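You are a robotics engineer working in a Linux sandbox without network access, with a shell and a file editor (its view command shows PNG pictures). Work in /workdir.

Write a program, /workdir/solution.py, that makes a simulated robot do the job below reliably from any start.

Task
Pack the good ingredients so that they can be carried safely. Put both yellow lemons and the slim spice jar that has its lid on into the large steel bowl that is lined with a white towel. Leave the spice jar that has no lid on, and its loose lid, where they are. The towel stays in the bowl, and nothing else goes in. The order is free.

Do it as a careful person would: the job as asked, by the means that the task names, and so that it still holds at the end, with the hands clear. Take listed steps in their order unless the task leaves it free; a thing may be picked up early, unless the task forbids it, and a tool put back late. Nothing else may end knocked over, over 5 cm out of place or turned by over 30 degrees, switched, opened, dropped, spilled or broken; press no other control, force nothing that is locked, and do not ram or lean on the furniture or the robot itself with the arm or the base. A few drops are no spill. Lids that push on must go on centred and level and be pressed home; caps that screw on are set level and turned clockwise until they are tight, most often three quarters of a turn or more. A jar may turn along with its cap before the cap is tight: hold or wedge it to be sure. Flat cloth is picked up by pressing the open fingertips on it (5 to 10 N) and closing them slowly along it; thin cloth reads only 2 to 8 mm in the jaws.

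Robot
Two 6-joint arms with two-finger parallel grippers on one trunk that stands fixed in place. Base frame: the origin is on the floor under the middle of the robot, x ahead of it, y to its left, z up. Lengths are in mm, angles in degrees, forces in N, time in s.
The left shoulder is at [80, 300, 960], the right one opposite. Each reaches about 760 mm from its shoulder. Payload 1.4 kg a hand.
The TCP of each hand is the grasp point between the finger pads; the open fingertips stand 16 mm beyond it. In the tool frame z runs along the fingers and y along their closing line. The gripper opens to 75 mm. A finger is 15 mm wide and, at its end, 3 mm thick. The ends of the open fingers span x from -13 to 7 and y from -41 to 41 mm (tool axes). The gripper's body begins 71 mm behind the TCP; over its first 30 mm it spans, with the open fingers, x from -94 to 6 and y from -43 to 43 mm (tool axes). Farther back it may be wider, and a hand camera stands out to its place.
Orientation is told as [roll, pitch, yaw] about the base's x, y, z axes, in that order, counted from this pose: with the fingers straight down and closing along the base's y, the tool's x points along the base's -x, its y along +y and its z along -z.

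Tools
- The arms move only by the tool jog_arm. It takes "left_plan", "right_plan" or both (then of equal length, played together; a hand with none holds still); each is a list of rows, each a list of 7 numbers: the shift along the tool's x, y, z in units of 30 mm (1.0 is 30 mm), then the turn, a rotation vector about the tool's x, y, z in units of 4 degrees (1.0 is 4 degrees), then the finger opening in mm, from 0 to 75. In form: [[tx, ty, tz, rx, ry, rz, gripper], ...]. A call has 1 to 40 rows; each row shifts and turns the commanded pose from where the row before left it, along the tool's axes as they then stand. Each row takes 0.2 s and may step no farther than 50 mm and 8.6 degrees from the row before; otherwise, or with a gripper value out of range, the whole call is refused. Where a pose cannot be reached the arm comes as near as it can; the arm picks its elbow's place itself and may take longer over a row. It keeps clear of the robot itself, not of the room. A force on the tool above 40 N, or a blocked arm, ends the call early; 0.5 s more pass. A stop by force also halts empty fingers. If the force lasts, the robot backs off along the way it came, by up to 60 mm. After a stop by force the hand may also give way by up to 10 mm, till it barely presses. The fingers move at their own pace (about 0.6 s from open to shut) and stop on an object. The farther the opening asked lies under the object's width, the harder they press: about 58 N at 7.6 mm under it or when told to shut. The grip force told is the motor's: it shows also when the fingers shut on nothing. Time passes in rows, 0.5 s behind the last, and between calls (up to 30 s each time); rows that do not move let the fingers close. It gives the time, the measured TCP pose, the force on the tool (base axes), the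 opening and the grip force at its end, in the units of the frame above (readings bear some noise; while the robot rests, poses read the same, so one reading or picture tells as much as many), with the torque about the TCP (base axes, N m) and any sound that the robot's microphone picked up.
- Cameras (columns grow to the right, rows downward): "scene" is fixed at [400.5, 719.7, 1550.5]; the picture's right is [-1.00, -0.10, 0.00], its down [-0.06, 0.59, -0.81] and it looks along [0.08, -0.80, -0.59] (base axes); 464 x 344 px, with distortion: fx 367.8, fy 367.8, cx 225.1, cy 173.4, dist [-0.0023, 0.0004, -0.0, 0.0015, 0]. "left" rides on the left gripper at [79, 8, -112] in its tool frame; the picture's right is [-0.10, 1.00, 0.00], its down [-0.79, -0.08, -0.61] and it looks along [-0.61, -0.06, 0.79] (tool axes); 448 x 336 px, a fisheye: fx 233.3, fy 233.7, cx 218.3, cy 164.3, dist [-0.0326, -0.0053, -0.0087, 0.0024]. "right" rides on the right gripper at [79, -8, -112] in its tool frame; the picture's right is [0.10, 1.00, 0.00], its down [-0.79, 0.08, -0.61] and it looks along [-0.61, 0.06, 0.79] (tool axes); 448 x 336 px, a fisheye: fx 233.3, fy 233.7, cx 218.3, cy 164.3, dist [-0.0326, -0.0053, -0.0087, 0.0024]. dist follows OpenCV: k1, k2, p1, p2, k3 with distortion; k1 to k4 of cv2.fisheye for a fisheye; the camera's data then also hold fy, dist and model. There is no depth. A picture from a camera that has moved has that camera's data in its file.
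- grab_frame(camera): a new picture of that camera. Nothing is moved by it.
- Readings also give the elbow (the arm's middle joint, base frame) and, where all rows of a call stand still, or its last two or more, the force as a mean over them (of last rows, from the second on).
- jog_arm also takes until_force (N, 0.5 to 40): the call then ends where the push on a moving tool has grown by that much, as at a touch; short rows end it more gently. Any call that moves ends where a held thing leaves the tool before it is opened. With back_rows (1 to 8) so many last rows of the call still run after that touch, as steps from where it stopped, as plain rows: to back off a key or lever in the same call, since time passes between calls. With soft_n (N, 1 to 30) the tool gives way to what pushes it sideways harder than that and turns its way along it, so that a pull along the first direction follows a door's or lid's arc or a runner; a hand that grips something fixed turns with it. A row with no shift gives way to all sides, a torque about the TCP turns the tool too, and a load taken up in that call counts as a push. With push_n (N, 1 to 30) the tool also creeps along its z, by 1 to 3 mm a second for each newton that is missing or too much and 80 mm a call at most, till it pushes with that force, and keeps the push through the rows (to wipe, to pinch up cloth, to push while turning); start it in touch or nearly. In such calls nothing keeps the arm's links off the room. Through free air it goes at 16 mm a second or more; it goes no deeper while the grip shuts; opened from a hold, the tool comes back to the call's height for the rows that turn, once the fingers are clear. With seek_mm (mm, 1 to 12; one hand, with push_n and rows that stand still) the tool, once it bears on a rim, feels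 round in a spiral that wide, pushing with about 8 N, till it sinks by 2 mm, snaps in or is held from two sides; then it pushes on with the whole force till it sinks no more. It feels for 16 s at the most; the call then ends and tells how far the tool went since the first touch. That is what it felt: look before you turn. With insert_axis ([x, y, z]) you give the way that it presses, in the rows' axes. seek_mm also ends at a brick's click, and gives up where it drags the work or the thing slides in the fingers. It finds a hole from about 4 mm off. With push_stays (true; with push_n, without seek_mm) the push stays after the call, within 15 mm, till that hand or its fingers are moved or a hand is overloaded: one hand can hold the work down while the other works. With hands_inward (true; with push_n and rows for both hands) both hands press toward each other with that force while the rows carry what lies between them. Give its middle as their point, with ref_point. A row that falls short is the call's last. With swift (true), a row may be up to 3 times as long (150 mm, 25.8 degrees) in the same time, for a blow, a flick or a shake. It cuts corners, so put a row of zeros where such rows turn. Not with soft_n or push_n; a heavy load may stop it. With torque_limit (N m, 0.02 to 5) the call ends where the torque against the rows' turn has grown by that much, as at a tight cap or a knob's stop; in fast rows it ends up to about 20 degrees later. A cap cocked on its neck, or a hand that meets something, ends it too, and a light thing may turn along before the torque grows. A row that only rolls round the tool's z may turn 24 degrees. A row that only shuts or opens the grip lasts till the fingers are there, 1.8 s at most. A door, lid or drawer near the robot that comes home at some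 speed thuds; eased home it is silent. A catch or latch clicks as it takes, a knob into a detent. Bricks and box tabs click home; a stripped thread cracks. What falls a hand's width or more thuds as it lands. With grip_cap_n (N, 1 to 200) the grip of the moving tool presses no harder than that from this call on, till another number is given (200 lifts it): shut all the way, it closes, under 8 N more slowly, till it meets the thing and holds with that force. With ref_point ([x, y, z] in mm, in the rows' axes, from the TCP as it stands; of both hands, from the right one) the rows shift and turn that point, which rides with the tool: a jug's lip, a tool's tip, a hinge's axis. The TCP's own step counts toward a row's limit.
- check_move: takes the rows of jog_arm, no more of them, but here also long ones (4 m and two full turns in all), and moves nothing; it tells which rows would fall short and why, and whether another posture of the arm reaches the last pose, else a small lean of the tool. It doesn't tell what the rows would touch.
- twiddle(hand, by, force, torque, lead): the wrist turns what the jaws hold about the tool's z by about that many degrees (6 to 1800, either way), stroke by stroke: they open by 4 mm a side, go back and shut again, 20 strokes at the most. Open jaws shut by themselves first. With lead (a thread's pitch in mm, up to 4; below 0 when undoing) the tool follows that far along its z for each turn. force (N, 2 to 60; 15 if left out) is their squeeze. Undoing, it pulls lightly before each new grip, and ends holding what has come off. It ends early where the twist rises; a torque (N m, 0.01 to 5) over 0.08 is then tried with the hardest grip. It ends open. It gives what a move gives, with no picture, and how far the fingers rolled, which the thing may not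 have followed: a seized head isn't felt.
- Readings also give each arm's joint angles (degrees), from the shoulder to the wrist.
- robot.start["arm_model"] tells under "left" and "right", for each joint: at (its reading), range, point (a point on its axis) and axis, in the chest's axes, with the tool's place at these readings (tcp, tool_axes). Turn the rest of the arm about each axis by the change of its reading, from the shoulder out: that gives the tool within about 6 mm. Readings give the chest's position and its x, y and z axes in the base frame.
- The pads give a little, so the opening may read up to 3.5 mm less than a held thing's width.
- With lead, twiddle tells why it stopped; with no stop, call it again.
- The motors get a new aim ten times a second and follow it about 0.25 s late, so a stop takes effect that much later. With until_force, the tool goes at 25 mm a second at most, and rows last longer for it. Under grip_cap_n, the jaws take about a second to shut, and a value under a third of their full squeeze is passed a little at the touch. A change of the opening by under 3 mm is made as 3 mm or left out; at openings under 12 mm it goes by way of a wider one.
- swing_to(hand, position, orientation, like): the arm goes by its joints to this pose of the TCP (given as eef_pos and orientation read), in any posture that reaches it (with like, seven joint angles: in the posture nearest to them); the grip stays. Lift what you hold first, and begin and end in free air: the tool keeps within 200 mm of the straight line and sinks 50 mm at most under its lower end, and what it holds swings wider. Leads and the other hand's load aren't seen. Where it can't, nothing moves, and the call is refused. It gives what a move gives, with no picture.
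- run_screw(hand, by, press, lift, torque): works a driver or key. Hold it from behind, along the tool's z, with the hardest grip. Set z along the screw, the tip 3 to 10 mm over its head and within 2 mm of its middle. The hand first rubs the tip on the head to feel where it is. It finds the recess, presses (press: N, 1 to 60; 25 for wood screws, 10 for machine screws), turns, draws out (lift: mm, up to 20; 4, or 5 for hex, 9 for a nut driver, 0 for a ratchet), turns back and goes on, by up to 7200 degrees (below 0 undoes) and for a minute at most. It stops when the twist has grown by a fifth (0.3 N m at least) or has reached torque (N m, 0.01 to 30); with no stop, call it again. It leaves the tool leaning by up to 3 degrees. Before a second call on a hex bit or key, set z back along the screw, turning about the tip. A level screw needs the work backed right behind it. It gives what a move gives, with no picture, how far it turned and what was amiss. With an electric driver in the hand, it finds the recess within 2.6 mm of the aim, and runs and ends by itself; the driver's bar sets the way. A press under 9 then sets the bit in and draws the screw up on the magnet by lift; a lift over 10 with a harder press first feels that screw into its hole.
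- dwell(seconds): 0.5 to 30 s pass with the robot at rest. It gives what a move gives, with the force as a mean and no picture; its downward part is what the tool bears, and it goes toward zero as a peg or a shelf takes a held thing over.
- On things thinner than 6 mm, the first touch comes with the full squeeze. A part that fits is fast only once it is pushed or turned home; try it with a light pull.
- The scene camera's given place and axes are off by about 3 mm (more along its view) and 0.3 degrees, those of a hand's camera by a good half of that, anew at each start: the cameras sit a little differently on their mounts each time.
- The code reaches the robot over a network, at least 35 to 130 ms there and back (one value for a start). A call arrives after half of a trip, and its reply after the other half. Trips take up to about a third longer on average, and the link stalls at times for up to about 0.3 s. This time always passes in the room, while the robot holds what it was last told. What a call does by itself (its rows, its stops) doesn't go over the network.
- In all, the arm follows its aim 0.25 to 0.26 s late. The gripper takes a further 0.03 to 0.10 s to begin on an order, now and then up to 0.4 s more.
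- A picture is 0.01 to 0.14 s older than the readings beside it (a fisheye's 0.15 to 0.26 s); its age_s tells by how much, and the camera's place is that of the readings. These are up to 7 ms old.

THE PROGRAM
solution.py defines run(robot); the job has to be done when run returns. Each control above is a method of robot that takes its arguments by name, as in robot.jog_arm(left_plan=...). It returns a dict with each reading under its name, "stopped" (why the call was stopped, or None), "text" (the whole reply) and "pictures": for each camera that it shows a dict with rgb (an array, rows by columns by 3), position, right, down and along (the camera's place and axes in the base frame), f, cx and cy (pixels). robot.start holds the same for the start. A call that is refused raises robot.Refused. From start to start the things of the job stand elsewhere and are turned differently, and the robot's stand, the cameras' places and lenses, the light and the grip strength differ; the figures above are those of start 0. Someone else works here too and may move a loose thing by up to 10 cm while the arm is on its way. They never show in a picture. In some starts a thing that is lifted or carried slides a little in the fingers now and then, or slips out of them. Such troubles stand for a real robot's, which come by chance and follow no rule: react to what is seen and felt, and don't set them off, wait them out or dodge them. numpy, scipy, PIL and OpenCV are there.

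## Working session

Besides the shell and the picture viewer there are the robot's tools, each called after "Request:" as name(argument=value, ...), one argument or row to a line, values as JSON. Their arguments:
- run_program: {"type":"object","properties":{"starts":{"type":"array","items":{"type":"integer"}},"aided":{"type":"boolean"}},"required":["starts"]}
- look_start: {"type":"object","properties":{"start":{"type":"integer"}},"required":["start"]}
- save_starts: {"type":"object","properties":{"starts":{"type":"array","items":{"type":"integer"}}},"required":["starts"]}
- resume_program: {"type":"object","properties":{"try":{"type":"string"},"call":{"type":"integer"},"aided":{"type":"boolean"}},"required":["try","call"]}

Start 0 reads:
clock: 0.0
left_eef_pos: [307.4, 300.0, 885.3]
left_orientation: [0.3, -0.5, -0.6]
left_ft_force: [0.1, -0.5, -0.8]
left_ft_torque: [0.03, 0.01, 0.0]
left_opening: 75.0
left_finger_force: 0.1
left_joint angles: [0.3, 7.8, 0.0, 118.2, 53.5, 90.3, -0.3]
left_elbow: [116.0, 300.1, 1222.0]
right_eef_pos: [307.3, -302.0, 884.2]
right_orientation: [-0.3, -0.4, 0.0]
right_ft_force: [0.5, -0.4, 0.6]
right_ft_torque: [-0.01, -0.02, -0.06]
right_opening: 75.0
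right_finger_force: 0.2
right_joint angles: [-0.2, 7.9, 0.0, 118.3, 53.4, 90.3, -0.2]
right_elbow: [115.9, -300.0, 1221.1]
chest position: [0.0, 0.2, 960.1]
chest axes: [[1.0, 0.0, 0.0], [0.0, 1.0, 0.0], [0.0, 0.0, 1.0]]
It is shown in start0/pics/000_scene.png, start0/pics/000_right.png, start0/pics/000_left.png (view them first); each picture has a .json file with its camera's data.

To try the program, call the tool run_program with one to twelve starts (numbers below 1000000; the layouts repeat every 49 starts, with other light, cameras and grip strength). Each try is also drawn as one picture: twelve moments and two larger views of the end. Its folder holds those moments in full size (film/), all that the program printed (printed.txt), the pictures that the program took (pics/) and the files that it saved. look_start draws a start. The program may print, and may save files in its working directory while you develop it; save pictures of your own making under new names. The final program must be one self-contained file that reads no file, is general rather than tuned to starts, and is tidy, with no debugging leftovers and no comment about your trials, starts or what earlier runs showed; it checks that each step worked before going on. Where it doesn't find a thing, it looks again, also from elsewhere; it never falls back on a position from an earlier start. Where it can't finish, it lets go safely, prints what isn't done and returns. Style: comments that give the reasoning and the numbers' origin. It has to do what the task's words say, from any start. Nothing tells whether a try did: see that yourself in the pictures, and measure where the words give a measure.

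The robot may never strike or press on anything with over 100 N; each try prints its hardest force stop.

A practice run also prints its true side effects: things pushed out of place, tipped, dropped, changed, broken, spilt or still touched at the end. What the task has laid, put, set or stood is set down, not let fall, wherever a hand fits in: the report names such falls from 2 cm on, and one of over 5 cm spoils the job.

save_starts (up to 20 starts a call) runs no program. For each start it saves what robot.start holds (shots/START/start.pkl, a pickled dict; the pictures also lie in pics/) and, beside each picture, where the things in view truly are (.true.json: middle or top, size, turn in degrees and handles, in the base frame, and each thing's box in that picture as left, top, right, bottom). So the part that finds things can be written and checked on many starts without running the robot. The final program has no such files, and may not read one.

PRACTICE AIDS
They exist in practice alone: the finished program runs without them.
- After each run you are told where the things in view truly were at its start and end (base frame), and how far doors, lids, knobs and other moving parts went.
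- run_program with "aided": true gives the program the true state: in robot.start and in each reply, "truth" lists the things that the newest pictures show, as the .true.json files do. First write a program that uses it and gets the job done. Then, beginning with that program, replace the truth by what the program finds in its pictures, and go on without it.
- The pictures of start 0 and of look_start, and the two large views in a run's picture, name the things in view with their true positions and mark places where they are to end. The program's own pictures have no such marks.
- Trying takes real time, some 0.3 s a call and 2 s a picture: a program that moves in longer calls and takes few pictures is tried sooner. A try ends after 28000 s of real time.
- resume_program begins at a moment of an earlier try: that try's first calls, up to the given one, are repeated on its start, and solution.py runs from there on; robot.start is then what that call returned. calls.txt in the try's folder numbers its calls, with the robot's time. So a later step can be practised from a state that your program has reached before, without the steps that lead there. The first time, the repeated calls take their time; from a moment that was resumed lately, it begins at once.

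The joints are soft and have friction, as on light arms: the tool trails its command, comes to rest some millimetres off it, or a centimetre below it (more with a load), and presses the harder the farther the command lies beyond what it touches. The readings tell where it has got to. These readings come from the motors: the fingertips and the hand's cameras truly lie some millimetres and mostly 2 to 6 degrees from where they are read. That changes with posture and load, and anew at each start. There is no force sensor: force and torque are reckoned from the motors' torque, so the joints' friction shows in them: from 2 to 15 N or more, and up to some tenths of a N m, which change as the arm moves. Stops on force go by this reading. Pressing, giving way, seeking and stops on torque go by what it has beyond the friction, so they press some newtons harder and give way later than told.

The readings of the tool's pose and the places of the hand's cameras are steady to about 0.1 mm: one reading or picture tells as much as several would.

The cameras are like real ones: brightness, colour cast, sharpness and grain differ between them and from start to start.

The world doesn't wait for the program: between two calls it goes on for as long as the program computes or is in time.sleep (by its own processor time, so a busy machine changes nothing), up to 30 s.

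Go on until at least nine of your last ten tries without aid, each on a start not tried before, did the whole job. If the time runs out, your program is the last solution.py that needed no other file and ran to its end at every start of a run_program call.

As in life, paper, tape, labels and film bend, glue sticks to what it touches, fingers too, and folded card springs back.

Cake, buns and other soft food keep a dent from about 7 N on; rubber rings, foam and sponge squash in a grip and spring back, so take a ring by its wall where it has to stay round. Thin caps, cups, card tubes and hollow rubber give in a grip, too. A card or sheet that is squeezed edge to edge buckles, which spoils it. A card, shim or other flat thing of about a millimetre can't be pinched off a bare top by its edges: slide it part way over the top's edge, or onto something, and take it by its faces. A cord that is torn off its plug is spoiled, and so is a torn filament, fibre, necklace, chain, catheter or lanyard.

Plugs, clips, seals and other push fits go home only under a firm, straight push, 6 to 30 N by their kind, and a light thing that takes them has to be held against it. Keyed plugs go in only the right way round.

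```bash
cd /workdir; ls -laR . | head -50; cat start0/pics/*.json; nproc; free -g; python3 -c "import cv2, scipy, numpy; print(cv2.__version__, scipy.__version__, numpy.__version__)"; pip list 2>/dev/null
```

```text
.:
total 16
drwxr-xr-x  4 agent agent 4096 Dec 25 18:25 .
drwxr-xr-x 22 root  root  4096 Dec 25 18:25 ..
drwxr-xr-x  2 agent agent 4096 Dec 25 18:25 pics
drwxr-xr-x  3 agent agent 4096 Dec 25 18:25 start0

./pics:
total 8
drwxr-xr-x 2 agent agent 4096 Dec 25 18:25 .
drwxr-xr-x 4 agent agent 4096 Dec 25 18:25 ..

./start0:
total 12
drwxr-xr-x 3 agent agent 4096 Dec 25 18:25 .
drwxr-xr-x 4 agent agent 4096 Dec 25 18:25 ..
drwxr-xr-x 2 agent agent 4096 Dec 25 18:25 pics

./start0/pics:
total 572
drwxr-xr-x 2 agent agent   4096 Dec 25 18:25 .
drwxr-xr-x 3 agent agent   4096 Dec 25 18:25 ..
-rw-r--r-- 1 agent agent    271 Jan  1  1970 000_left.json
-rw-r--r-- 1 agent agent 181127 Jan  1  1970 000_left.png
-rw-r--r-- 1 agent agent    275 Jan  1  1970 000_right.json
-rw-r--r-- 1 agent agent 159501 Jan  1  1970 000_right.png
-rw-r--r-- 1 agent agent    270 Jan  1  1970 000_scene.json
-rw-r--r-- 1 agent agent 220432 Jan  1  1970 000_scene.png
{"position": [227.8, 307.1, 997.9], "right": [0.1065, 0.9943, 0.0061], "down": [0.781, -0.0875, 0.6183], "along": [0.6153, -0.061, -0.7859], "f": 233.3, "cx": 218.3, "cy": 164.3, "fy": 233.7, "dist": [-0.0326, -0.0053, -0.0087, 0.0024], "model": "fisheye", "age_s": 0.17}{"position": [228.3, -309.6, 995.5], "right": [-0.0976, 0.9952, -0.0062], "down": [0.7831, 0.0806, 0.6167], "along": [0.6143, 0.0554, -0.7871], "f": 233.3, "cx": 218.3, "cy": 164.3, "fy": 233.7, "dist": [-0.0326, -0.0053, -0.0087, 0.0024], "model": "fisheye", "age_s": 0.184}{"position": [400.5, 719.7, 1550.5], "right": [-0.9951, -0.0992, 0.0], "down": [-0.0586,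 0.5881, -0.8067], "along": [0.08, -0.8027, -0.591], "f": 367.8, "cx": 225.1, "cy": 173.4, "fy": 367.8, "dist": [-0.0023, 0.0004, -0.0, 0.0015, 0], "model": "radial", "age_s": 0.095}2
               total        used        free      shared  buff/cache   available
Mem:               3           0           3           0           0           3
Swap:              0           0           0
4.12.0 1.16.1 2.3.5
```

View /workdir/start0/pics/000_scene.png

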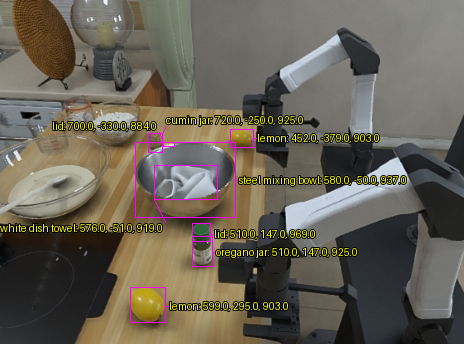

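View /workdir/start0/pics/000_right.png

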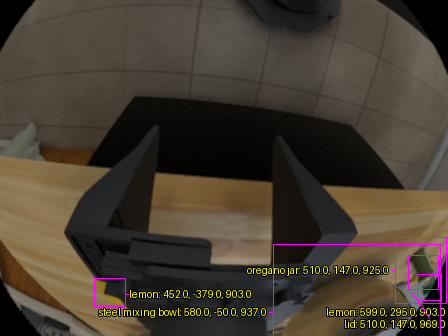

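View /workdir/start0/pics/000_left.png

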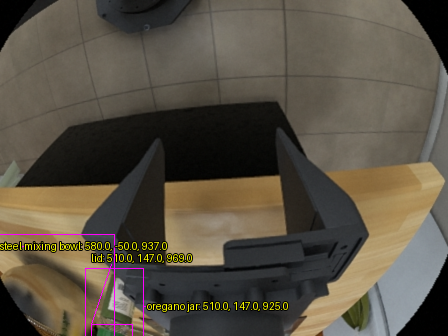

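Request:
save_starts(
  starts=[0,1,2,3,4,5,6,7,8,9,10,11,12,13,14,15,16,17,18,19],
)

```text
shots/0: start.pkl, pics/000_scene.true.json, pics/000_right.true.json, pics/000_left.true.json
shots/1: start.pkl, pics/000_scene.true.json, pics/000_right.true.json, pics/000_left.true.json
shots/2: start.pkl, pics/000_scene.true.json, pics/000_right.true.json, pics/000_left.true.json
shots/3: start.pkl, pics/000_scene.true.json, pics/000_right.true.json, pics/000_left.true.json
shots/4: start.pkl, pics/000_scene.true.json, pics/000_right.true.json, pics/000_left.true.json
shots/5: start.pkl, pics/000_scene.true.json, pics/000_right.true.json, pics/000_left.true.json
shots/6: start.pkl, pics/000_scene.true.json, pics/000_right.true.json, pics/000_left.true.json
shots/7: start.pkl, pics/000_scene.true.json, pics/000_right.true.json, pics/000_left.true.json
shots/8: start.pkl, pics/000_scene.true.json, pics/000_right.true.json, pics/000_left.true.json
shots/9: start.pkl, pics/000_scene.true.json, pics/000_right.true.json, pics/000_left.true.json
shots/10: start.pkl, pics/000_scene.true.json, pics/000_right.true.json, pics/000_left.true.json
shots/11: start.pkl, pics/000_scene.true.json, pics/000_right.true.json, pics/000_left.true.json
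shots/12: start.pkl, pics/000_scene.true.json, pics/000_right.true.json, pics/000_left.true.json
shots/13: start.pkl, pics/000_scene.true.json, pics/000_right.true.json, pics/000_left.true.json
shots/14: start.pkl, pics/000_scene.true.json, pics/000_right.true.json, pics/000_left.true.json
shots/15: start.pkl, pics/000_scene.true.json, pics/000_right.true.json, pics/000_left.true.json
shots/16: start.pkl, pics/000_scene.true.json, pics/000_right.true.json, pics/000_left.true.json
shots/17: start.pkl, pics/000_scene.true.json, pics/000_right.true.json, pics/000_left.true.json
shots/18: start.pkl, pics/000_scene.true.json, pics/000_right.true.json, pics/000_left.true.json
shots/19: start.pkl, pics/000_scene.true.json, pics/000_right.true.json, pics/000_left.true.json
```

Request:
look_start(
  start=1,
)

```text
clock: 0.0
left_eef_pos: [306.8, 301.5, 885.5]
left_orientation: [0.6, -0.4, -0.4]
left_ft_force: [-0.2, -0.5, 0.5]
left_ft_torque: [0.01, -0.01, -0.01]
left_opening: 75.0
left_finger_force: 0.1
left_joint angles: [0.1, 7.8, 0.0, 118.2, 53.7, 90.6, -0.2]
left_elbow: [116.0, 300.0, 1222.2]
right_eef_pos: [306.6, -298.7, 884.7]
right_orientation: [0.3, -0.3, 0.3]
right_ft_force: [-0.3, -0.9, 0.0]
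right_ft_torque: [0.0, -0.01, 0.01]
right_opening: 75.0
right_finger_force: 0.0
right_joint angles: [0.1, 7.8, 0.0, 118.3, 53.5, 89.7, -0.2]
right_elbow: [115.8, -299.9, 1221.9]
chest position: [-0.1, 0.1, 960.0]
chest axes: [[1.0, 0.0, 0.0], [0.0, 1.0, 0.0], [0.0, 0.0, 1.0]]
pictures: runs/002_start1/pics/000_scene.png, runs/002_start1/pics/000_right.png, runs/002_start1/pics/000_left.png
```

```bash
cd /workdir; ls shots/0 shots/0/pics; cat shots/0/pics/000_scene.true.json; echo; python3 -c "
import pickle
s=pickle.load(open('shots/0/start.pkl','rb'))
for k,v in s.items():
    if k=='pictures':
        for c,p in v.items(): print(c,{a:(b if a!='rgb' else b.shape) for a,b in p.items()})
    else: print(k,':',v)
"
```

```text
shots/0:
pics
start.pkl

shots/0/pics:
000_left.json
000_left.png
000_left.true.json
000_right.json
000_right.png
000_right.true.json
000_scene.json
000_scene.png
000_scene.true.json
{"time_s": 0.0, "things": [{"name": "oregano jar", "centre": [510.0, 147.0, 925.0], "size": [43.0, 43.0, 100.0], "yaw": 143.0, "tilt": 0, "foot_top_z": [875.0, 975.0], "box": [192, 236, 212, 266]}, {"name": "lemon", "centre": [599.0, 295.0, 903.0], "corners": [[637.0, 269.0, 904.0], [617.0, 318.0, 901.0], [567.0, 317.0, 903.0], [577.0, 276.0, 905.0]], "top_z": 932.0, "box": [130, 287, 165, 322]}, {"name": "lemon", "centre": [452.0, -379.0, 903.0], "corners": [[494.0, -399.0, 904.0], [467.0, -354.0, 901.0], [418.0, -362.0, 903.0], [434.0, -401.0, 905.0]], "top_z": 932.0, "box": [230, 129, 253, 147]}, {"name": "lid", "centre": [510.0, 147.0, 969.0], "size": [39.0, 39.0, 18.0], "yaw": 143.0, "tilt": 0, "foot_top_z": [960.0, 978.0], "box": [192, 223, 210, 241]}, {"name": "white dish towel", "centre": [576.0, -51.0, 919.0], "corners": [[638.0, -117.0, 939.0], [625.0, 28.0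, 956.0], [491.0, 7.0, 968.0], [520.0, -109.0, 937.0]], "top_z": 982.0, "own_corners": [[532.0, -8.0, 892.0], [547.0, -103.0, 890.0], [638.0, -80.0, 919.0], [625.0, 28.0, 956.0]], "lies_open": 0.2, "box": [154, 165, 217, 199]}, {"name": "steel mixing bowl", "centre": [580.0, -50.0, 937.0], "size": [260.0, 256.0, 125.0], "yaw": -90.0, "tilt": 0, "foot_top_z": [875.0, 1000.0], "box": [135, 142, 235, 217]}, {"name": "lid", "centre": [700.0, -330.0, 884.0], "size": [39.0, 39.0, 18.0], "yaw": -90.0, "tilt": 0, "foot_top_z": [875.0, 893.0], "box": [163, 142, 174, 146]}, {"name": "cumin jar", "centre": [720.0, -250.0, 925.0], "size": [43.0, 43.0, 100.0], "yaw": -90.0, "tilt": 0, "foot_top_z": [875.0, 975.0], "box": [148, 133, 162, 152]}]}
stopped : None
text : clock: 0.0
left_eef_pos: [307.4, 300.0, 885.3]
left_orientation: [0.3, -0.5, -0.6]
left_ft_force: [0.1, -0.5, -0.8]
left_ft_torque: [0.03, 0.01, 0.0]
left_opening: 75.0
left_finger_force: 0.1
left_joint angles: [0.3, 7.8, 0.0, 118.2, 53.5, 90.3, -0.3]
left_elbow: [116.0, 300.1, 1222.0]
right_eef_pos: [307.3, -302.0, 884.2]
right_orientation: [-0.3, -0.4, 0.0]
right_ft_force: [0.5, -0.4, 0.6]
right_ft_torque: [-0.01, -0.02, -0.06]
right_opening: 75.0
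right_finger_force: 0.2
right_joint angles: [-0.2, 7.9, 0.0, 118.3, 53.4, 90.3, -0.2]
right_elbow: [115.9, -300.0, 1221.1]
chest position: [0.0, 0.2, 960.1]
chest axes: [[1.0, 0.0, 0.0], [0.0, 1.0, 0.0], [0.0, 0.0, 1.0]]
clock : 0.0
left_eef_pos : [307.4, 300.0, 885.3]
left_orientation : [0.3, -0.5, -0.6]
left_ft_force : [0.1, -0.5, -0.8]
left_ft_torque : [0.03, 0.01, 0.0]
left_opening : 75.0
left_finger_force : 0.1
left_joint angles : [0.3, 7.8, 0.0, 118.2, 53.5, 90.3, -0.3]
left_elbow : [116.0, 300.1, 1222.0]
right_eef_pos : [307.3, -302.0, 884.2]
right_orientation : [-0.3, -0.4, 0.0]
right_ft_force : [0.5, -0.4, 0.6]
right_ft_torque : [-0.01, -0.02, -0.06]
right_opening : 75.0
right_finger_force : 0.2
right_joint angles : [-0.2, 7.9, 0.0, 118.3, 53.4, 90.3, -0.2]
right_elbow : [115.9, -300.0, 1221.1]
chest position : [0.0, 0.2, 960.1]
chest axes : [[1.0, 0.0, 0.0], [0.0, 1.0, 0.0], [0.0, 0.0, 1.0]]
scene {'position': array([ 400.5,  719.7, 1550.5]), 'right': array([-0.9951, -0.0992,  0.    ]), 'down': array([-0.0586,  0.5881, -0.8067]), 'along': array([ 0.08  , -0.8027, -0.591 ]), 'f': 367.8, 'cx': 225.1, 'cy': 173.4, 'fy': 367.8, 'dist': array([-0.0023,  0.0004, -0.    ,  0.0015,  0.    ]), 'model': 'radial', 'age_s': 0.095, 'rgb': (344, 464, 3)}
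right {'position': array([ 228.3, -309.6,  995.5]), 'right': array([-0.0976,  0.9952, -0.0062]), 'down': array([0.7831, 0.0806, 0.6167]), 'along': array([ 0.6143,  0.0554, -0.7871]), 'f': 233.3, 'cx': 218.3, 'cy': 164.3, 'fy': 233.7, 'dist': array([-0.0326, -0.0053, -0.0087,  0.0024]), 'model': 'fisheye', 'age_s': 0.184, 'rgb': (336, 448, 3)}
left {'position': array([227.8, 307.1, 997.9]), 'right': array([0.1065, 0.9943, 0.0061]), 'down': array([ 0.781 , -0.0875,  0.6183]), 'along': array([ 0.6153, -0.061 , -0.7859]), 'f': 233.3, 'cx': 218.3, 'cy': 164.3, 'fy': 233.7, 'dist': array([-0.0326, -0.0053, -0.0087,  0.0024]), 'model': 'fisheye', 'age_s': 0.17, 'rgb': (336, 448, 3)}
arm_model : {'left': {'at': [0.3, 7.81, 0.0, 118.2, 53.48, 90.31, -0.26], 'range': [[-148.0, 173.0], [-88.0, 118.0], [0.0, 0.0], [2.0, 175.0], [-88.0, 88.0], [2.0, 178.0], [-118.0, 118.0]], 'point': [[60.0, 300.0, -40.9], [80.0, 299.9, 0.0], [80.0, 299.9, 0.0], [115.9, 299.7, 261.5], [349.3, 298.5, 166.0], [389.5, 298.3, 92.4], [350.3, 298.7, 56.7]], 'axis': [[0.0, 0.0, -1.0], [0.0052, 1.0, 0.0], [0.0, 0.0, 0.0], [0.0052, 1.0, 0.0], [0.0052, 1.0, 0.0], [1.0, -0.0052, 0.0088], [-0.0088, -0.0054, 0.9999]], 'slides': [False, False, False, False, False, False, False], 'tcp': [307.5, 299.8, -74.6], 'tool_axes': [[-0.9999, 0.0097, -0.0088], [0.0096, 0.9999, 0.0055], [0.0088, 0.0054, -0.9999]]}, 'right': {'at': [-0.22, 7.91, 0.0, 118.32, 53.38, 90.32, -0.19], 'range': [[-148.0, 173.0], [-88.0, 118.0], [0.0, 0.0], [2.0, 175.0], [-88.0, 88.0], [2.0, 178.0], [-118.0, 118.0]], 'point': [[60.0, -300.0, -40.9], [80.0, -300.1, 0.0], [80.0, -300.1, 0.0], [116.3, -300.2, 261.5], [349.4, -301.1, 165.1], [389.4, -301.2, 91.4], [350.2, -301.3, 55.8]], 'axis': [[0.0, 0.0, 1.0], [0.0038, 1.0, 0.0], [0.0, 0.0, 0.0], [0.0038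, 1.0, 0.0], [0.0038, 1.0, 0.0], [-1.0, 0.0038, -0.0068], [0.0068, -0.0056, -1.0]], 'slides': [False, False, False, False, False, False, False], 'tcp': [307.1, -302.0, -75.5], 'tool_axes': [[-1.0, 0.0005, -0.0068], [0.0006, 1.0, -0.0056], [0.0068, -0.0056, -1.0]]}}
```

```bash
cd /workdir; mkdir -p view; python3 -c "
import pickle,cv2,numpy as np
for b in range(0,20,6):
    ims=[]
    for i in range(b,b+6):
        if i<20:
            s=pickle.load(open(f'shots/{i}/start.pkl','rb'))
            im=np.ascontiguousarray(s['pictures']['scene']['rgb'][:,:,::-1]).copy()
            im=cv2.resize(im,None,fx=1.4,fy=1.4,interpolation=cv2.INTER_CUBIC)
            cv2.putText(im,str(i),(5,20),0,0.7,(0,0,255),2)
        else: im=ims[-1]*0
        ims.append(im)
    cv2.imwrite(f'view/m{b}.png',np.vstack([np.hstack(ims[:3]),np.hstack(ims[3:])]))
"
```

```text
(no output)
```

View /workdir/view/m0.png

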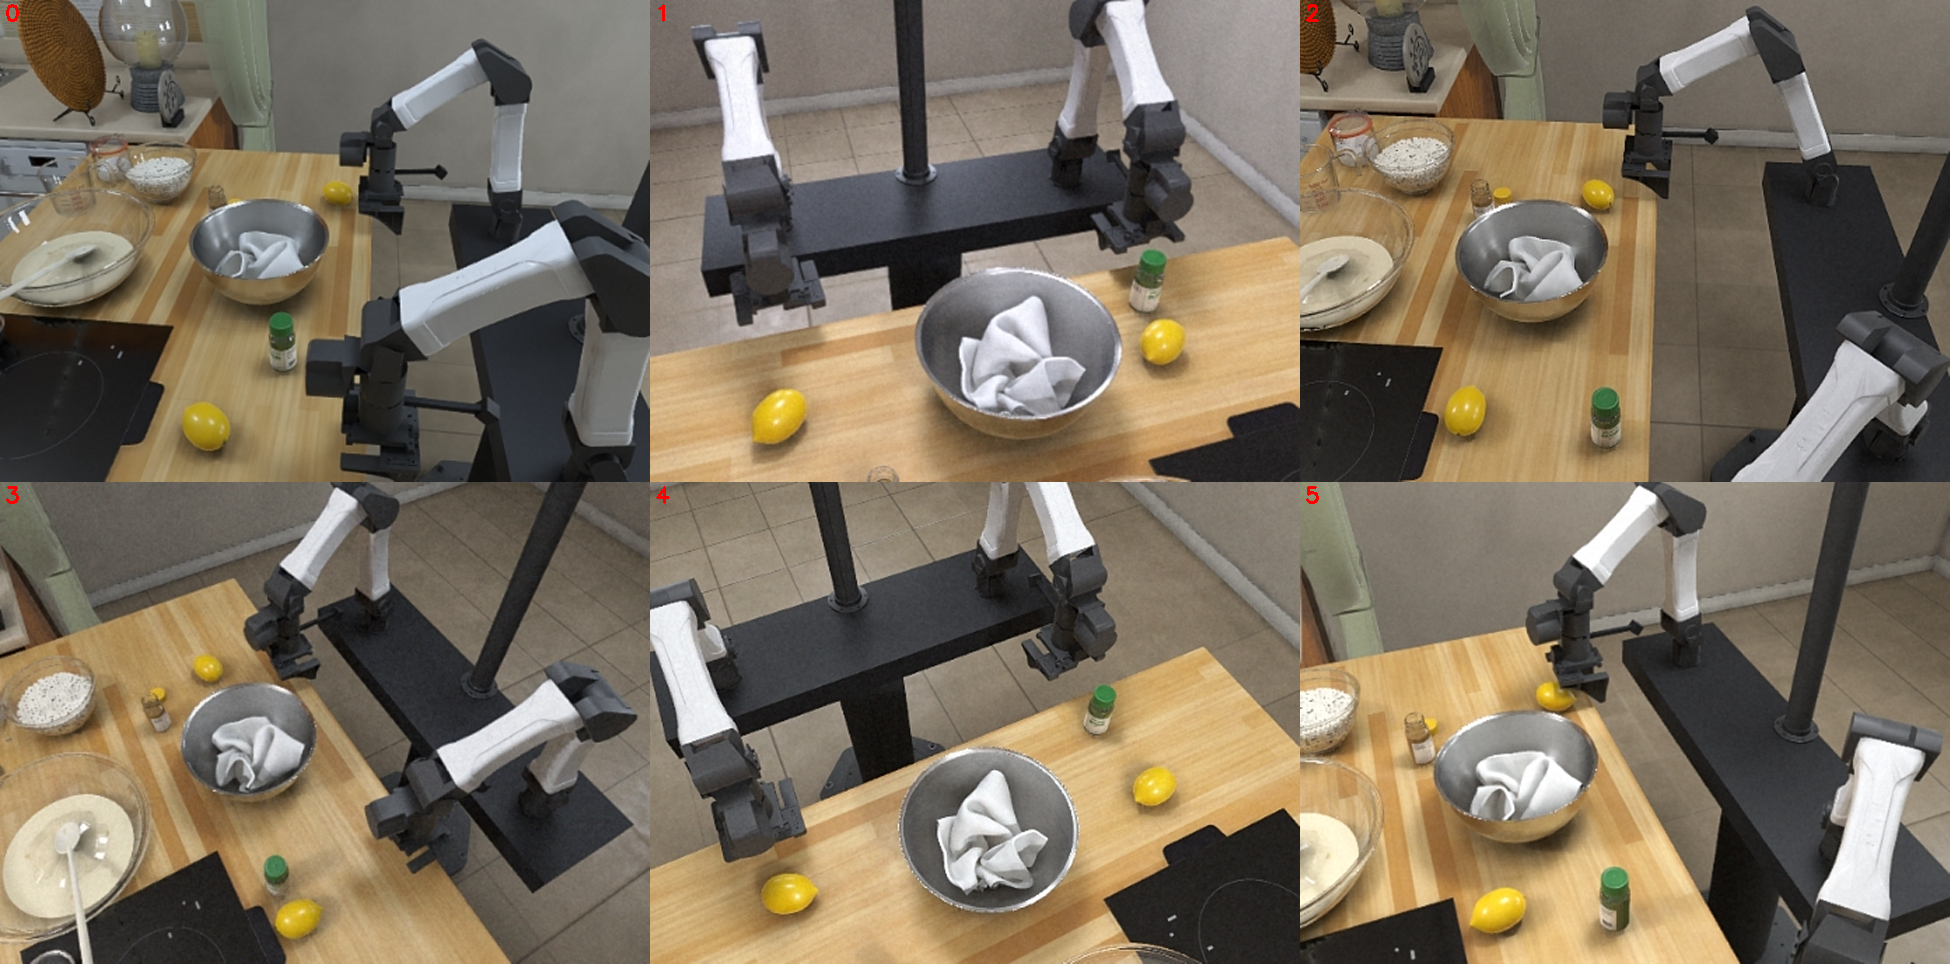

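Request:
save_starts(
  starts=[20,21,22,23,24,25,26,27,28,29,30,31,32,33,34,35,36,37,38,39],
)

```text
shots/20: start.pkl, pics/000_scene.true.json, pics/000_right.true.json, pics/000_left.true.json
shots/21: start.pkl, pics/000_scene.true.json, pics/000_right.true.json, pics/000_left.true.json
shots/22: start.pkl, pics/000_scene.true.json, pics/000_right.true.json, pics/000_left.true.json
shots/23: start.pkl, pics/000_scene.true.json, pics/000_right.true.json, pics/000_left.true.json
shots/24: start.pkl, pics/000_scene.true.json, pics/000_right.true.json, pics/000_left.true.json
shots/25: start.pkl, pics/000_scene.true.json, pics/000_right.true.json, pics/000_left.true.json
shots/26: start.pkl, pics/000_scene.true.json, pics/000_right.true.json, pics/000_left.true.json
shots/27: start.pkl, pics/000_scene.true.json, pics/000_right.true.json, pics/000_left.true.json
shots/28: start.pkl, pics/000_scene.true.json, pics/000_right.true.json, pics/000_left.true.json
shots/29: start.pkl, pics/000_scene.true.json, pics/000_right.true.json, pics/000_left.true.json
shots/30: start.pkl, pics/000_scene.true.json, pics/000_right.true.json, pics/000_left.true.json
shots/31: start.pkl, pics/000_scene.true.json, pics/000_right.true.json, pics/000_left.true.json
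shots/32: start.pkl, pics/000_scene.true.json, pics/000_right.true.json, pics/000_left.true.json
shots/33: start.pkl, pics/000_scene.true.json, pics/000_right.true.json, pics/000_left.true.json
shots/34: start.pkl, pics/000_scene.true.json, pics/000_right.true.json, pics/000_left.true.json
shots/35: start.pkl, pics/000_scene.true.json, pics/000_right.true.json, pics/000_left.true.json
shots/36: start.pkl, pics/000_scene.true.json, pics/000_right.true.json, pics/000_left.true.json
shots/37: start.pkl, pics/000_scene.true.json, pics/000_right.true.json, pics/000_left.true.json
shots/38: start.pkl, pics/000_scene.true.json, pics/000_right.true.json, pics/000_left.true.json
shots/39: start.pkl, pics/000_scene.true.json, pics/000_right.true.json, pics/000_left.true.json
```

```bash
cd /workdir; python3 -c "
import pickle,json,numpy as np
for i in range(40):
    s=pickle.load(open(f'shots/{i}/start.pkl','rb'))
    T={}
    for c in ['scene','left','right']:
        for t in json.load(open(f'shots/{i}/pics/000_{c}.true.json'))['things']:
            T.setdefault((t['name'],tuple(t['centre'])),[]).append(c[0])
    p=s['pictures']['scene']
    print(i,'cam',p['position'].round().astype(int).tolist(),p['rgb'].shape[:2],int(p['f']),s['pictures']['left']['model'][:4],int(s['pictures']['left']['f']),s['pictures']['left']['rgb'].shape[:2],'eef',[round(x) for x in s['left_eef_pos']],[round(x) for x in s['right_eef_pos']],s['chest position'][2])
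    print('    ',' | '.join(f'{k[0].split()[0][:5]} {k[1][0]:.0f},{k[1][1]:.0f},{k[1][2]:.0f}'+('' if 's' in v else '*') for k,v in sorted(T.items()) if not (k[0]=='lid' and k[1][2]>950) and 'towel' not in k[0]))
"
```

```text
0 cam [400, 720, 1550] (344, 464) 367 fish 233 (336, 448) eef [307, 300, 885] [307, -302, 884] 960.1
     cumin 720,-250,925 | lemon 452,-379,903 | lemon 599,295,903 | lid 700,-330,884 | orega 510,147,925 | steel 580,-50,937
1 cam [1098, -222, 1590] (344, 464) 455 fish 233 (336, 448) eef [307, 302, 886] [307, -299, 885] 960.0
     cumin 720,-200,925 | lemon 549,-310,903 | lemon 565,235,903 | orega 466,260,925 | steel 580,0,937Traceback (most recent call last):
  File "<string>", line 8, in <module>
    T.setdefault((t['name'],tuple(t['centre'])),[]).append(c[0])
                                  ~^^^^^^^^^^
KeyError: 'centre'
```

```bash
cd /workdir; cat shots/2/pics/000_*.true.json; echo; python3 -c "
import pickle,json,numpy as np
for i in range(40):
    s=pickle.load(open(f'shots/{i}/start.pkl','rb'))
    T={}
    for c in ['scene','left','right']:
        for t in json.load(open(f'shots/{i}/pics/000_{c}.true.json'))['things']:
            if 'centre' not in t: 
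                print('      ??',t); continue
            T.setdefault((t['name'],tuple(t['centre'])),[]).append(c[0])
    p=s['pictures']['scene']
    print(i,'cam',p['position'].round().astype(int).tolist(),p['rgb'].shape[:2],int(p['f']),s['pictures']['left']['model'][:4],int(s['pictures']['left']['f']),s['pictures']['left']['rgb'].shape[:2],'eef',[round(x) for x in s['left_eef_pos']],[round(x) for x in s['right_eef_pos']],s['chest position'][2])
    print('    ',' | '.join(f'{k[0].split()[0][:5]} {k[1][0]:.0f},{k[1][1]:.0f},{k[1][2]:.0f}'+('' if 's' in v else '*') for k,v in sorted(T.items()) if not (k[0]=='lid' and k[1][2]>950) and 'towel' not in k[0]))
" | cut -c1-220
```

```text
{"time_s": 0.0, "things": [{"name": "oregano jar", "centre": [483.0, 331.0, 925.0], "size": [43.0, 43.0, 100.0], "yaw": -154.0, "tilt": 0, "foot_top_z": [875.0, 975.0], "box": [43, 249, 109, 323]}, {"name": "steel bowl", "top": [630.0, 50.0, 879.0], "size": [89.0, 89.0], "yaw": -90.0}, {"name": "lemon", "centre": [697.0, 318.0, 903.0], "corners": [[726.0, 315.0, 901.0], [698.0, 357.0, 903.0], [669.0, 325.0, 905.0], [696.0, 272.0, 904.0]], "top_z": 932.0, "box": [108, 302, 147, 333]}, {"name": "lemon", "centre": [542.0, -224.0, 903.0], "corners": [[564.0, -205.0, 901.0], [515.0, -196.0, 903.0], [520.0, -243.0, 902.0], [574.0, -257.0, 904.0]], "top_z": 932.0, "box": [-24, 226, -8, 254]}, {"name": "lid", "centre": [483.0, 331.0, 969.0], "size": [39.0, 39.0, 18.0], "yaw": -154.0, "tilt": 0, "foot_top_z": [960.0, 978.0], "box": [50, 300, 85, 328]}, {"name": "lid", "centre": [750.0, -230.0, 884.0], "size": [39.0, 39.0, 18.0], "yaw": -90.0, "tilt": 0, "foot_top_z": [875.0, 893.0]}, {"name": "cumin jar", "centre": [770.0, -150.0, 925.0], "size": [43.0, 43.0, 100.0], "yaw": -90.0, "tilt": 0, "foot_top_z":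 [875.0, 975.0]}, {"name": "white dish towel", "centre": [626.0, 49.0, 919.0], "corners": [[688.0, -17.0, 939.0], [675.0, 128.0, 956.0], [541.0, 107.0, 968.0], [570.0, -9.0, 937.0]], "top_z": 982.0, "own_corners": [[582.0, 92.0, 892.0], [597.0, -3.0, 890.0], [688.0, 20.0, 919.0], [675.0, 128.0, 956.0]], "lies_open": 0.2}, {"name": "steel mixing bowl", "centre": [630.0, 50.0, 937.0], "size": [260.0, 256.0, 125.0], "yaw": -90.0, "tilt": 0, "foot_top_z": [875.0, 1000.0], "box": [-22, 235, 78, 336]}]}{"time_s": 0.0, "things": [{"name": "oregano jar", "centre": [483.0, 331.0, 925.0], "size": [43.0, 43.0, 100.0], "yaw": -154.0, "tilt": 0, "foot_top_z": [875.0, 975.0]}, {"name": "steel bowl", "top": [630.0, 50.0, 879.0], "size": [89.0, 89.0], "yaw": -90.0}, {"name": "lemon", "centre": [697.0, 318.0, 903.0], "corners": [[726.0, 315.0, 901.0], [698.0, 357.0, 903.0], [669.0, 325.0, 905.0], [696.0, 272.0, 904.0]], "top_z": 932.0}, {"name": "lemon", "centre": [542.0, -224.0, 903.0], "corners": [[564.0, -205.0, 901.0], [515.0, -196.0, 903.0], [520.0, -243.0, 902.0], [574.0, -257.0, 904.0]], "top_z": 932.0}, {"name": "lid", "centre": [483.0, 331.0, 969.0], "size": [39.0, 39.0, 18.0], "yaw": -154.0, "tilt": 0, "foot_top_z": [960.0, 978.0]}, {"name": "lid", "centre": [750.0, -230.0, 884.0], "size": [39.0, 39.0, 18.0], "yaw": -90.0, "tilt": 0, "foot_top_z": [875.0, 893.0]}, {"name": "cumin jar", "centre": [770.0, -150.0, 925.0], "size": [43.0, 43.0, 100.0], "yaw": -90.0, "tilt": 0, "foot_top_z": [875.0, 975.0], "box": [268, 305, 310, 357]}, {"name": "white dish towel", "centre": [626.0, 49.0, 919.0], "corners": [[688.0, -17.0, 939.0], [675.0, 128.0, 956.0], [541.0, 107.0, 968.0], [570.0, -9.0, 937.0]], "top_z": 982.0, "own_corners": [[582.0, 92.0, 892.0], [597.0, -3.0, 890.0], [688.0, 20.0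, 919.0], [675.0, 128.0, 956.0]], "lies_open": 0.2}, {"name": "steel mixing bowl", "centre": [630.0, 50.0, 937.0], "size": [260.0, 256.0, 125.0], "yaw": -90.0, "tilt": 0, "foot_top_z": [875.0, 1000.0], "box": [340, 226, 461, 353]}]}{"time_s": 0.0, "things": [{"name": "oregano jar", "centre": [483.0, 331.0, 925.0], "size": [43.0, 43.0, 100.0], "yaw": -154.0, "tilt": 0, "foot_top_z": [875.0, 975.0], "box": [208, 291, 229, 321]}, {"name": "steel bowl", "top": [630.0, 50.0, 879.0], "size": [89.0, 89.0], "yaw": -90.0}, {"name": "lemon", "centre": [697.0, 318.0, 903.0], "corners": [[726.0, 315.0, 901.0], [698.0, 357.0, 903.0], [669.0, 325.0, 905.0], [696.0, 272.0, 904.0]], "top_z": 932.0, "box": [103, 275, 132, 311]}, {"name": "lemon", "centre": [542.0, -224.0, 903.0], "corners": [[564.0, -205.0, 901.0], [515.0, -196.0, 903.0], [520.0, -243.0, 902.0], [574.0, -257.0, 904.0]], "top_z": 932.0, "box": [202, 128, 224, 150]}, {"name": "lid", "centre": [483.0, 331.0, 969.0], "size": [39.0, 39.0, 18.0], "yaw": -154.0, "tilt": 0, "foot_top_z": [960.0, 978.0], "box": [209, 276, 228, 298]}, {"name": "lid", "centre": [750.0, -230.0, 884.0], "size": [39.0, 39.0, 18.0], "yaw": -90.0, "tilt": 0, "foot_top_z": [875.0, 893.0], "box": [138, 134, 151, 146]}, {"name": "cumin jar", "centre": [770.0, -150.0, 925.0], "size": [43.0, 43.0, 100.0], "yaw": -90.0, "tilt": 0, "foot_top_z": [875.0, 975.0], "box": [122, 128, 139, 157]}, {"name": "white dish towel", "centre": [626.0, 49.0, 919.0], "corners": [[688.0, -17.0, 939.0], [675.0, 128.0, 956.0], [541.0, 107.0, 968.0], [570.0, -9.0, 937.0]], "top_z": 982.0, "own_corners": [[582.0, 92.0, 892.0], [597.0, -3.0, 890.0], [688.0, 20.0, 919.0], [675.0, 128.0, 956.0]], "lies_open": 0.2, "box": [131, 168, 202, 215]}, {"name": "steel mixing bowl", "centre": [630.0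, 50.0, 937.0], "size": [260.0, 256.0, 125.0], "yaw": -90.0, "tilt": 0, "foot_top_z": [875.0, 1000.0], "box": [111, 142, 220, 230]}]}
0 cam [400, 720, 1550] (344, 464) 367 fish 233 (336, 448) eef [307, 300, 885] [307, -302, 884] 960.1
     cumin 720,-250,925 | lemon 452,-379,903 | lemon 599,295,903 | lid 700,-330,884 | orega 510,147,925 | steel 580,-50,937
1 cam [1098, -222, 1590] (344, 464) 455 fish 233 (336, 448) eef [307, 302, 886] [307, -299, 885] 960.0
     cumin 720,-200,925 | lemon 549,-310,903 | lemon 565,235,903 | orega 466,260,925 | steel 580,0,937
      ?? {'name': 'steel bowl', 'top': [630.0, 50.0, 879.0], 'size': [89.0, 89.0], 'yaw': -90.0}
      ?? {'name': 'steel bowl', 'top': [630.0, 50.0, 879.0], 'size': [89.0, 89.0], 'yaw': -90.0}
      ?? {'name': 'steel bowl', 'top': [630.0, 50.0, 879.0], 'size': [89.0, 89.0], 'yaw': -90.0}
2 cam [438, 855, 1754] (344, 464) 465 fish 233 (336, 448) eef [280, 577, 888] [398, -300, 886] 960.0
     cumin 770,-150,925 | lemon 542,-224,903 | lemon 697,318,903 | lid 750,-230,884 | orega 483,331,925 | steel 630,50,937
3 cam [667, 452, 1756] (344, 464) 339 fish 233 (336, 448) eef [300, 244, 885] [300, -246, 884] 960.0
     cumin 670,-250,925 | lemon 517,-336,903 | lemon 599,270,903 | lid 650,-330,884 | orega 598,195,925 | steel 530,-50,937
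      ?? {'name': 'steel bowl', 'top': [630.0, 0.0, 879.0], 'size': [89.0, 89.0], 'yaw': -90.0}
      ?? {'name': 'steel bowl', 'top': [630.0, 0.0, 879.0], 'size': [89.0, 89.0], 'yaw': -90.0}
      ?? {'name': 'steel bowl', 'top': [630.0, 0.0, 879.0], 'size': [89.0, 89.0], 'yaw': -90.0}
4 cam [955, -191, 1790] (344, 464) 426 fish 233 (336, 448) eef [307, 300, 887] [400, -301, 887] 960.1
     cumin 770,-200,925 | lemon 563,-303,903 | lemon 652,306,903 | lid 750,-280,884 | orega 492,296,925 | steel 630,0,937
      ?? {'name': 'steel bowl', 'top': [530.0, 50.0, 879.0], 'size': [89.0, 89.0], 'yaw': -90.0}
      ?? {'name': 'steel bowl', 'top': [530.0, 50.0, 879.0], 'size': [89.0, 89.0], 'yaw': -90.0}
      ?? {'name': 'steel bowl', 'top': [530.0, 50.0, 879.0], 'size': [89.0, 89.0], 'yaw': -90.0}
5 cam [654, 834, 1715] (344, 464) 474 fish 233 (336, 448) eef [280, 572, 889] [296, -242, 888] 959.9
     cumin 670,-150,925 | lemon 393,-218,903 | lemon 613,245,903 | lid 650,-230,884 | orega 457,303,925 | steel 530,50,937
6 cam [-156, 1145, 2066] (344, 464) 474 fish 233 (336, 448) eef [306, 298, 886] [307, -300, 884] 959.9
     cumin 720,-200,925 | lemon 534,-373,903 | lemon 663,303,903 | lid 700,-280,884 | orega 515,234,925 | steel 580,0,937
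7 cam [809, -452, 1772] (344, 464) 388 fish 233 (336, 448) eef [397, 298, 886] [398, -300, 885] 960.0
     cumin 770,-200,925 | lemon 615,-279,903 | lemon 709,244,903 | lid 750,-280,884 | orega 565,218,925 | steel 630,0,937
8 cam [347, -697, 1578] (344, 464) 407 fish 233 (336, 448) eef [292, 379, 885] [300, -244, 884] 959.9
     cumin 670,-200,925 | lemon 549,336,903 | lemon 574,-242,903 | lid 650,-280,884 | orega 387,272,925 | steel 530,0,937
      ?? {'name': 'steel bowl', 'top': [630.0, 50.0, 879.0], 'size': [89.0, 89.0], 'yaw': -90.0}
      ?? {'name': 'steel bowl', 'top': [630.0, 50.0, 879.0], 'size': [89.0, 89.0], 'yaw': -90.0}
      ?? {'name': 'steel bowl', 'top': [630.0, 50.0, 879.0], 'size': [89.0, 89.0], 'yaw': -90.0}
9 cam [651, 726, 1850] (344, 464) 425 fish 233 (336, 448) eef [299, 566, 889] [395, -302, 886] 960.0
     cumin 770,-150,925 | lemon 499,-301,903 | lemon 696,280,903 | lid 750,-230,884 | orega 526,284,925 | steel 630,50,937
10 cam [888, -595, 1583] (344, 464) 404 fish 233 (336, 448) eef [397, 301, 886] [399, -302, 885] 960.0
     cumin 770,-200,925 | lemon 554,-299,903 | lemon 651,253,903 | lid 750,-280,884 | orega 530,266,925 | steel 630,0,937
11 cam [1065, 210, 1616] (344, 464) 444 fish 233 (336, 448) eef [307, 298, 886] [307, -300, 884] 960.0
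     cumin 720,-150,925 | lemon 454,-270,903 | lemon 570,308,903 | lid 700,-230,884 | orega 456,279,925 | steel 580,50,937
12 cam [462, 779, 1390] (344, 464) 412 fish 233 (336, 448) eef [306, 300, 885] [307, -299, 884] 959.9
     cumin 720,-200,925 | lemon 521,-319,903 | lemon 582,215,903 | orega 442,191,925 | steel 580,0,937
13 cam [1099, 54, 1705] (344, 464) 448 fish 233 (336, 448) eef [307, 303, 885] [305, -300, 884] 960.1
     cumin 720,-150,925 | lemon 488,-263,903 | lemon 668,264,903 | lid 700,-230,884 | orega 539,316,925 | steel 580,50,937
14 cam [-23, 480, 2070] (344, 464) 474 fish 233 (336, 448) eef [397, 298, 886] [398, -303, 885] 959.9
     cumin 770,-250,925 | lemon 585,-328,903 | lemon 691,188,903 | lid 750,-330,884 | orega 494,159,925 | steel 630,-50,937
15 cam [0, 975, 2302] (344, 464) 474 fish 233 (336, 448) eef [306, 302, 885] [307, -302, 884] 959.9
     cumin 720,-200,925 | lemon 606,-343,903 | lemon 640,251,903 | lid 700,-280,884 | orega 529,289,925 | steel 580,0,937
16 cam [107, -759, 2045] (344, 464) 474 fish 233 (336, 448) eef [396, 297, 887] [399, -297, 886] 960.0
     cumin 770,-250,925 | lemon 632,-395,903 | lemon 742,183,903 | lid 750,-330,884 | orega 534,217,925 | steel 630,-50,937
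      ?? {'name': 'steel bowl', 'top': [580.0, 0.0, 879.0], 'size': [89.0, 89.0], 'yaw': -90.0}
      ?? {'name': 'steel bowl', 'top': [580.0, 0.0, 879.0], 'size': [89.0, 89.0], 'yaw': -90.0}
      ?? {'name': 'steel bowl', 'top': [580.0, 0.0, 879.0], 'size': [89.0, 89.0], 'yaw': -90.0}
17 cam [925, -278, 1794] (344, 464) 401 fish 233 (336, 448) eef [307, 298, 885] [305, -300, 884] 960.0
     cumin 720,-200,925 | lemon 538,-358,903 | lemon 626,253,903 | lid 700,-280,884 | orega 442,245,925 | steel 580,0,937
18 cam [10, -514, 1719] (344, 464) 394 fish 233 (336, 448) eef [306, 298, 885] [307, -300, 885] 960.2
     cumin 720,-250,925 | lemon 572,157,903 | lemon 573,-380,903 | lid 700,-330,884 | orega 562,280,925 | steel 580,-50,937
      ?? {'name': 'steel bowl', 'top': [580.0, 0.0, 879.0], 'size': [89.0, 89.0], 'yaw': -90.0}
      ?? {'name': 'steel bowl', 'top': [580.0, 0.0, 879.0], 'size': [89.0, 89.0], 'yaw': -90.0}
      ?? {'name': 'steel bowl', 'top': [580.0, 0.0, 879.0], 'size': [89.0, 89.0], 'yaw': -90.0}
19 cam [-275, 700, 1480] (344, 464) 362 fish 233 (336, 448) eef [281, 577, 886] [306, -300, 884] 960.0
     cumin 720,-200,925 | lemon 486,-302,903 | lemon 576,355,903 | orega 449,339,925 | steel 580,0,937
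      ?? {'name': 'steel bowl', 'top': [580.0, 0.0, 879.0], 'size': [89.0, 89.0], 'yaw': -90.0}
      ?? {'name': 'steel bowl', 'top': [580.0, 0.0, 879.0], 'size': [89.0, 89.0], 'yaw': -90.0}
      ?? {'name': 'steel bowl', 'top': [580.0, 0.0, 879.0], 'size': [89.0, 89.0], 'yaw': -90.0}
20 cam [1002, -150, 1810] (344, 464) 386 fish 233 (336, 448) eef [306, 300, 886] [307, -300, 885] 960.0
     cumin 720,-200,925 | lemon 615,-341,903 | lemon 634,338,903 | lid 700,-280,884 | orega 483,287,925 | steel 580,0,937
      ?? {'name': 'steel bowl', 'top': [580.0, -50.0, 879.0], 'size': [89.0, 89.0], 'yaw': -90.0}
      ?? {'name': 'steel bowl', 'top': [580.0, -50.0, 879.0], 'size': [89.0, 89.0], 'yaw': -90.0}
      ?? {'name': 'steel bowl', 'top': [580.0, -50.0, 879.0], 'size': [89.0, 89.0], 'yaw': -90.0}
21 cam [366, -502, 1781] (344, 464) 388 fish 233 (336, 448) eef [309, 300, 887] [306, -302, 885] 960.1
     cumin 720,-250,925 | lemon 486,-253,903 | lemon 568,152,903 | lid 700,-330,884 | orega 473,312,925 | steel 580,-50,937
      ?? {'name': 'steel bowl', 'top': [580.0, -100.0, 879.0], 'size': [89.0, 89.0], 'yaw': -90.0}
      ?? {'name': 'steel bowl', 'top': [580.0, -100.0, 879.0], 'size': [89.0, 89.0], 'yaw': -90.0}
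      ?? {'name': 'steel bowl', 'top': [580.0, -100.0, 879.0], 'size': [89.0, 89.0], 'yaw': -90.0}
22 cam [492, -659, 1755] (344, 464) 349 fish 233 (336, 448) eef [307, 300, 885] [307, -300, 884] 960.1
     cumin 720,-300,925 | lemon 505,-373,903 | lemon 634,265,903 | lid 700,-380,884 | orega 485,210,925 | steel 580,-100,937
23 cam [699, -549, 1749] (344, 464) 367 fish 233 (336, 448) eef [305, 300, 886] [306, -301, 884] 960.0
     cumin 720,-200,925 | lemon 509,-351,903 | lemon 586,245,903 | lid 700,-280,884 | orega 438,191,925 | steel 580,0,937
24 cam [37, -25, 1520] (344, 464) 188 fish 233 (336, 448) eef [394, 298, 892] [398, -298, 886] 960.0
     cumin 770,-250,925 | lemon 616,-419,903 | lemon 699,207,903 | lid 750,-330,884 | orega 506,197,925 | steel 630,-50,937
      ?? {'name': 'steel bowl', 'top': [580.0, 0.0, 879.0], 'size': [89.0, 89.0], 'yaw': -90.0}
      ?? {'name': 'steel bowl', 'top': [580.0, 0.0, 879.0], 'size': [89.0, 89.0], 'yaw': -90.0}
      ?? {'name': 'steel bowl', 'top': [580.0, 0.0, 879.0], 'size': [89.0, 89.0], 'yaw': -90.0}
25 cam [227, -498, 1902] (344, 464) 347 fish 233 (336, 448) eef [303, 560, 888] [307, -299, 884] 960.0
     cumin 720,-200,925 | lemon 542,-370,903 | lemon 596,255,903 | lid 700,-280,884 | orega 533,362,925 | steel 580,0,937
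26 cam [634, 495, 1806] (344, 464) 344 fish 233 (336, 448) eef [305, 298, 885] [305, -300, 884] 960.0
     cumin 720,-200,925 | lemon 468,-211,903 | lemon 591,318,903 | lid 700,-280,884 | orega 571,227,925 | steel 580,0,937
27 cam [147, -503, 1753] (344, 464) 375 fish 233 (336, 448) eef [303, 300, 895] [312, -258, 895] 960.2
     cumin 670,-200,925 | lemon 538,290,903 | lemon 575,-271,903 | lid 650,-280,884 | orega 437,297,925 | steel 530,0,937
28 cam [1247, 291, 1979] (344, 464) 474 fish 233 (336, 448) eef [307, 298, 885] [307, -300, 885] 960.2
     cumin 720,-250,925 | lemon 445,-396,903 | lemon 629,160,903 | lid 700,-330,884 | orega 518,194,925 | steel 580,-50,937
      ?? {'name': 'steel bowl', 'top': [580.0, 0.0, 879.0], 'size': [89.0, 89.0], 'yaw': -90.0}
      ?? {'name': 'steel bowl', 'top': [580.0, 0.0, 879.0], 'size': [89.0, 89.0], 'yaw': -90.0}
      ?? {'name': 'steel bowl', 'top': [580.0, 0.0, 879.0], 'size': [89.0, 89.0], 'yaw': -90.0}
29 cam [917, -210, 1809] (344, 464) 422 fish 233 (336, 448) eef [307, 302, 884] [306, -300, 884] 960.0
     cumin 720,-200,925 | lemon 492,-228,903 | lemon 623,333,903 | orega 515,170,925 | steel 580,0,937
30 cam [854, -385, 1783] (344, 464) 378 fish 233 (336, 448) eef [307, 300, 885] [307, -300, 884] 959.9
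     cumin 720,-150,925 | lemon 524,-293,903 | lemon 640,377,903 | lid 700,-230,884 | orega 512,304,925 | steel 580,50,937
      ?? {'name': 'steel bowl', 'top': [580.0, 0.0, 879.0], 'size': [89.0, 89.0], 'yaw': -90.0}
      ?? {'name': 'steel bowl', 'top': [580.0, 0.0, 879.0], 'size': [89.0, 89.0], 'yaw': -90.0}
      ?? {'name': 'steel bowl', 'top': [580.0, 0.0, 879.0], 'size': [89.0, 89.0], 'yaw': -90.0}
31 cam [986, -114, 1784] (344, 464) 387 fish 233 (336, 448) eef [306, 300, 885] [306, -299, 885] 960.1
     cumin 720,-200,925 | lemon 505,-352,903 | lemon 584,205,903 | lid 700,-280,884 | orega 576,337,925 | steel 580,0,937
      ?? {'name': 'steel bowl', 'top': [530.0, 0.0, 879.0], 'size': [89.0, 89.0], 'yaw': -90.0}
      ?? {'name': 'steel bowl', 'top': [530.0, 0.0, 879.0], 'size': [89.0, 89.0], 'yaw': -90.0}
      ?? {'name': 'steel bowl', 'top': [530.0, 0.0, 879.0], 'size': [89.0, 89.0], 'yaw': -90.0}
32 cam [598, -567, 1659] (344, 464) 371 fish 233 (336, 448) eef [281, 572, 887] [300, -246, 884] 959.9
     cumin 670,-200,925 | lemon 568,-202,903 | lemon 575,277,903 | lid 650,-280,884 | orega 442,345,925 | steel 530,0,937
      ?? {'name': 'steel bowl', 'top': [580.0, 0.0, 879.0], 'size': [89.0, 89.0], 'yaw': -90.0}
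      ?? {'name': 'steel bowl', 'top': [580.0, 0.0, 879.0], 'size': [89.0, 89.0], 'yaw': -90.0}
      ?? {'name': 'steel bowl', 'top': [580.0, 0.0, 879.0], 'size': [89.0, 89.0], 'yaw': -90.0}
33 cam [169, -452, 1820] (344, 464) 353 fish 233 (336, 448) eef [281, 576, 888] [306, -300, 884] 960.0
     cumin 720,-200,925 | lemon 457,-207,903 | lemon 557,250,903 | lid 700,-280,884 | orega 498,347,925 | steel 580,0,937
34 cam [321, -658, 1618] (344, 464) 354 fish 233 (336, 448) eef [397, 303, 886] [399, -301, 885] 960.1
     cumin 770,-200,925 | lemon 563,-304,903 | lemon 659,301,903 | lid 750,-280,884 | orega 565,173,925 | steel 630,0,937
35 cam [711, -758, 1590] (344, 464) 359 fish 233 (336, 448) eef [395, 301, 888] [398, -301, 885] 960.1
     cumin 770,-250,925 | lemon 627,-378,903 | lemon 697,263,903 | lid 750,-330,884 | orega 493,200,925 | steel 630,-50,937
36 cam [14, -497, 1688] (344, 464) 364 fish 233 (336, 448) eef [306, 298, 886] [303, -298, 885] 960.1
     cumin 720,-250,925 | lemon 576,-324,903 | lemon 610,312,903 | lid 700,-330,884 | orega 513,195,925 | steel 580,-50,937
37 cam [208, -511, 1841] (344, 464) 350 fish 233 (336, 448) eef [305, 300, 885] [307, -300, 884] 960.1
     cumin 720,-200,925 | lemon 557,361,903 | lemon 615,-341,903 | lid 700,-280,884 | orega 451,211,925 | steel 580,0,937
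38 cam [181, -490, 1748] (344, 464) 352 fish 233 (336, 448) eef [307, 301, 886] [307, -299, 885] 960.0
     cumin 720,-200,925 | lemon 550,-202,903 | lemon 606,209,903 | lid 700,-280,884 | orega 490,315,925 | steel 580,0,937
39 cam [1089, 71, 1693] (344, 464) 428 fish 233 (336, 448) eef [307, 301, 885] [307, -299, 884] 960.2
     cumin 720,-200,925 | lemon 528,-278,903 | lemon 638,326,903 | lid 700,-280,884 | orega 486,247,925 | steel 580,0,937
```

```bash
cd /workdir; python3 -c "
import pickle,cv2,numpy as np
for b in (6,22):
    ims=[]
    for i in range(b,b+16):
        s=pickle.load(open(f'shots/{i}/start.pkl','rb'))
        im=np.ascontiguousarray(s['pictures']['scene']['rgb'][:,:,::-1]).copy()
        cv2.putText(im,str(i),(5,20),0,0.7,(0,0,255),2)
        ims.append(im)
    cv2.imwrite(f'view/m{b}.png',np.vstack([np.hstack(ims[k:k+4]) for k in range(0,16,4)]))
"
```

```text
(no output)
```

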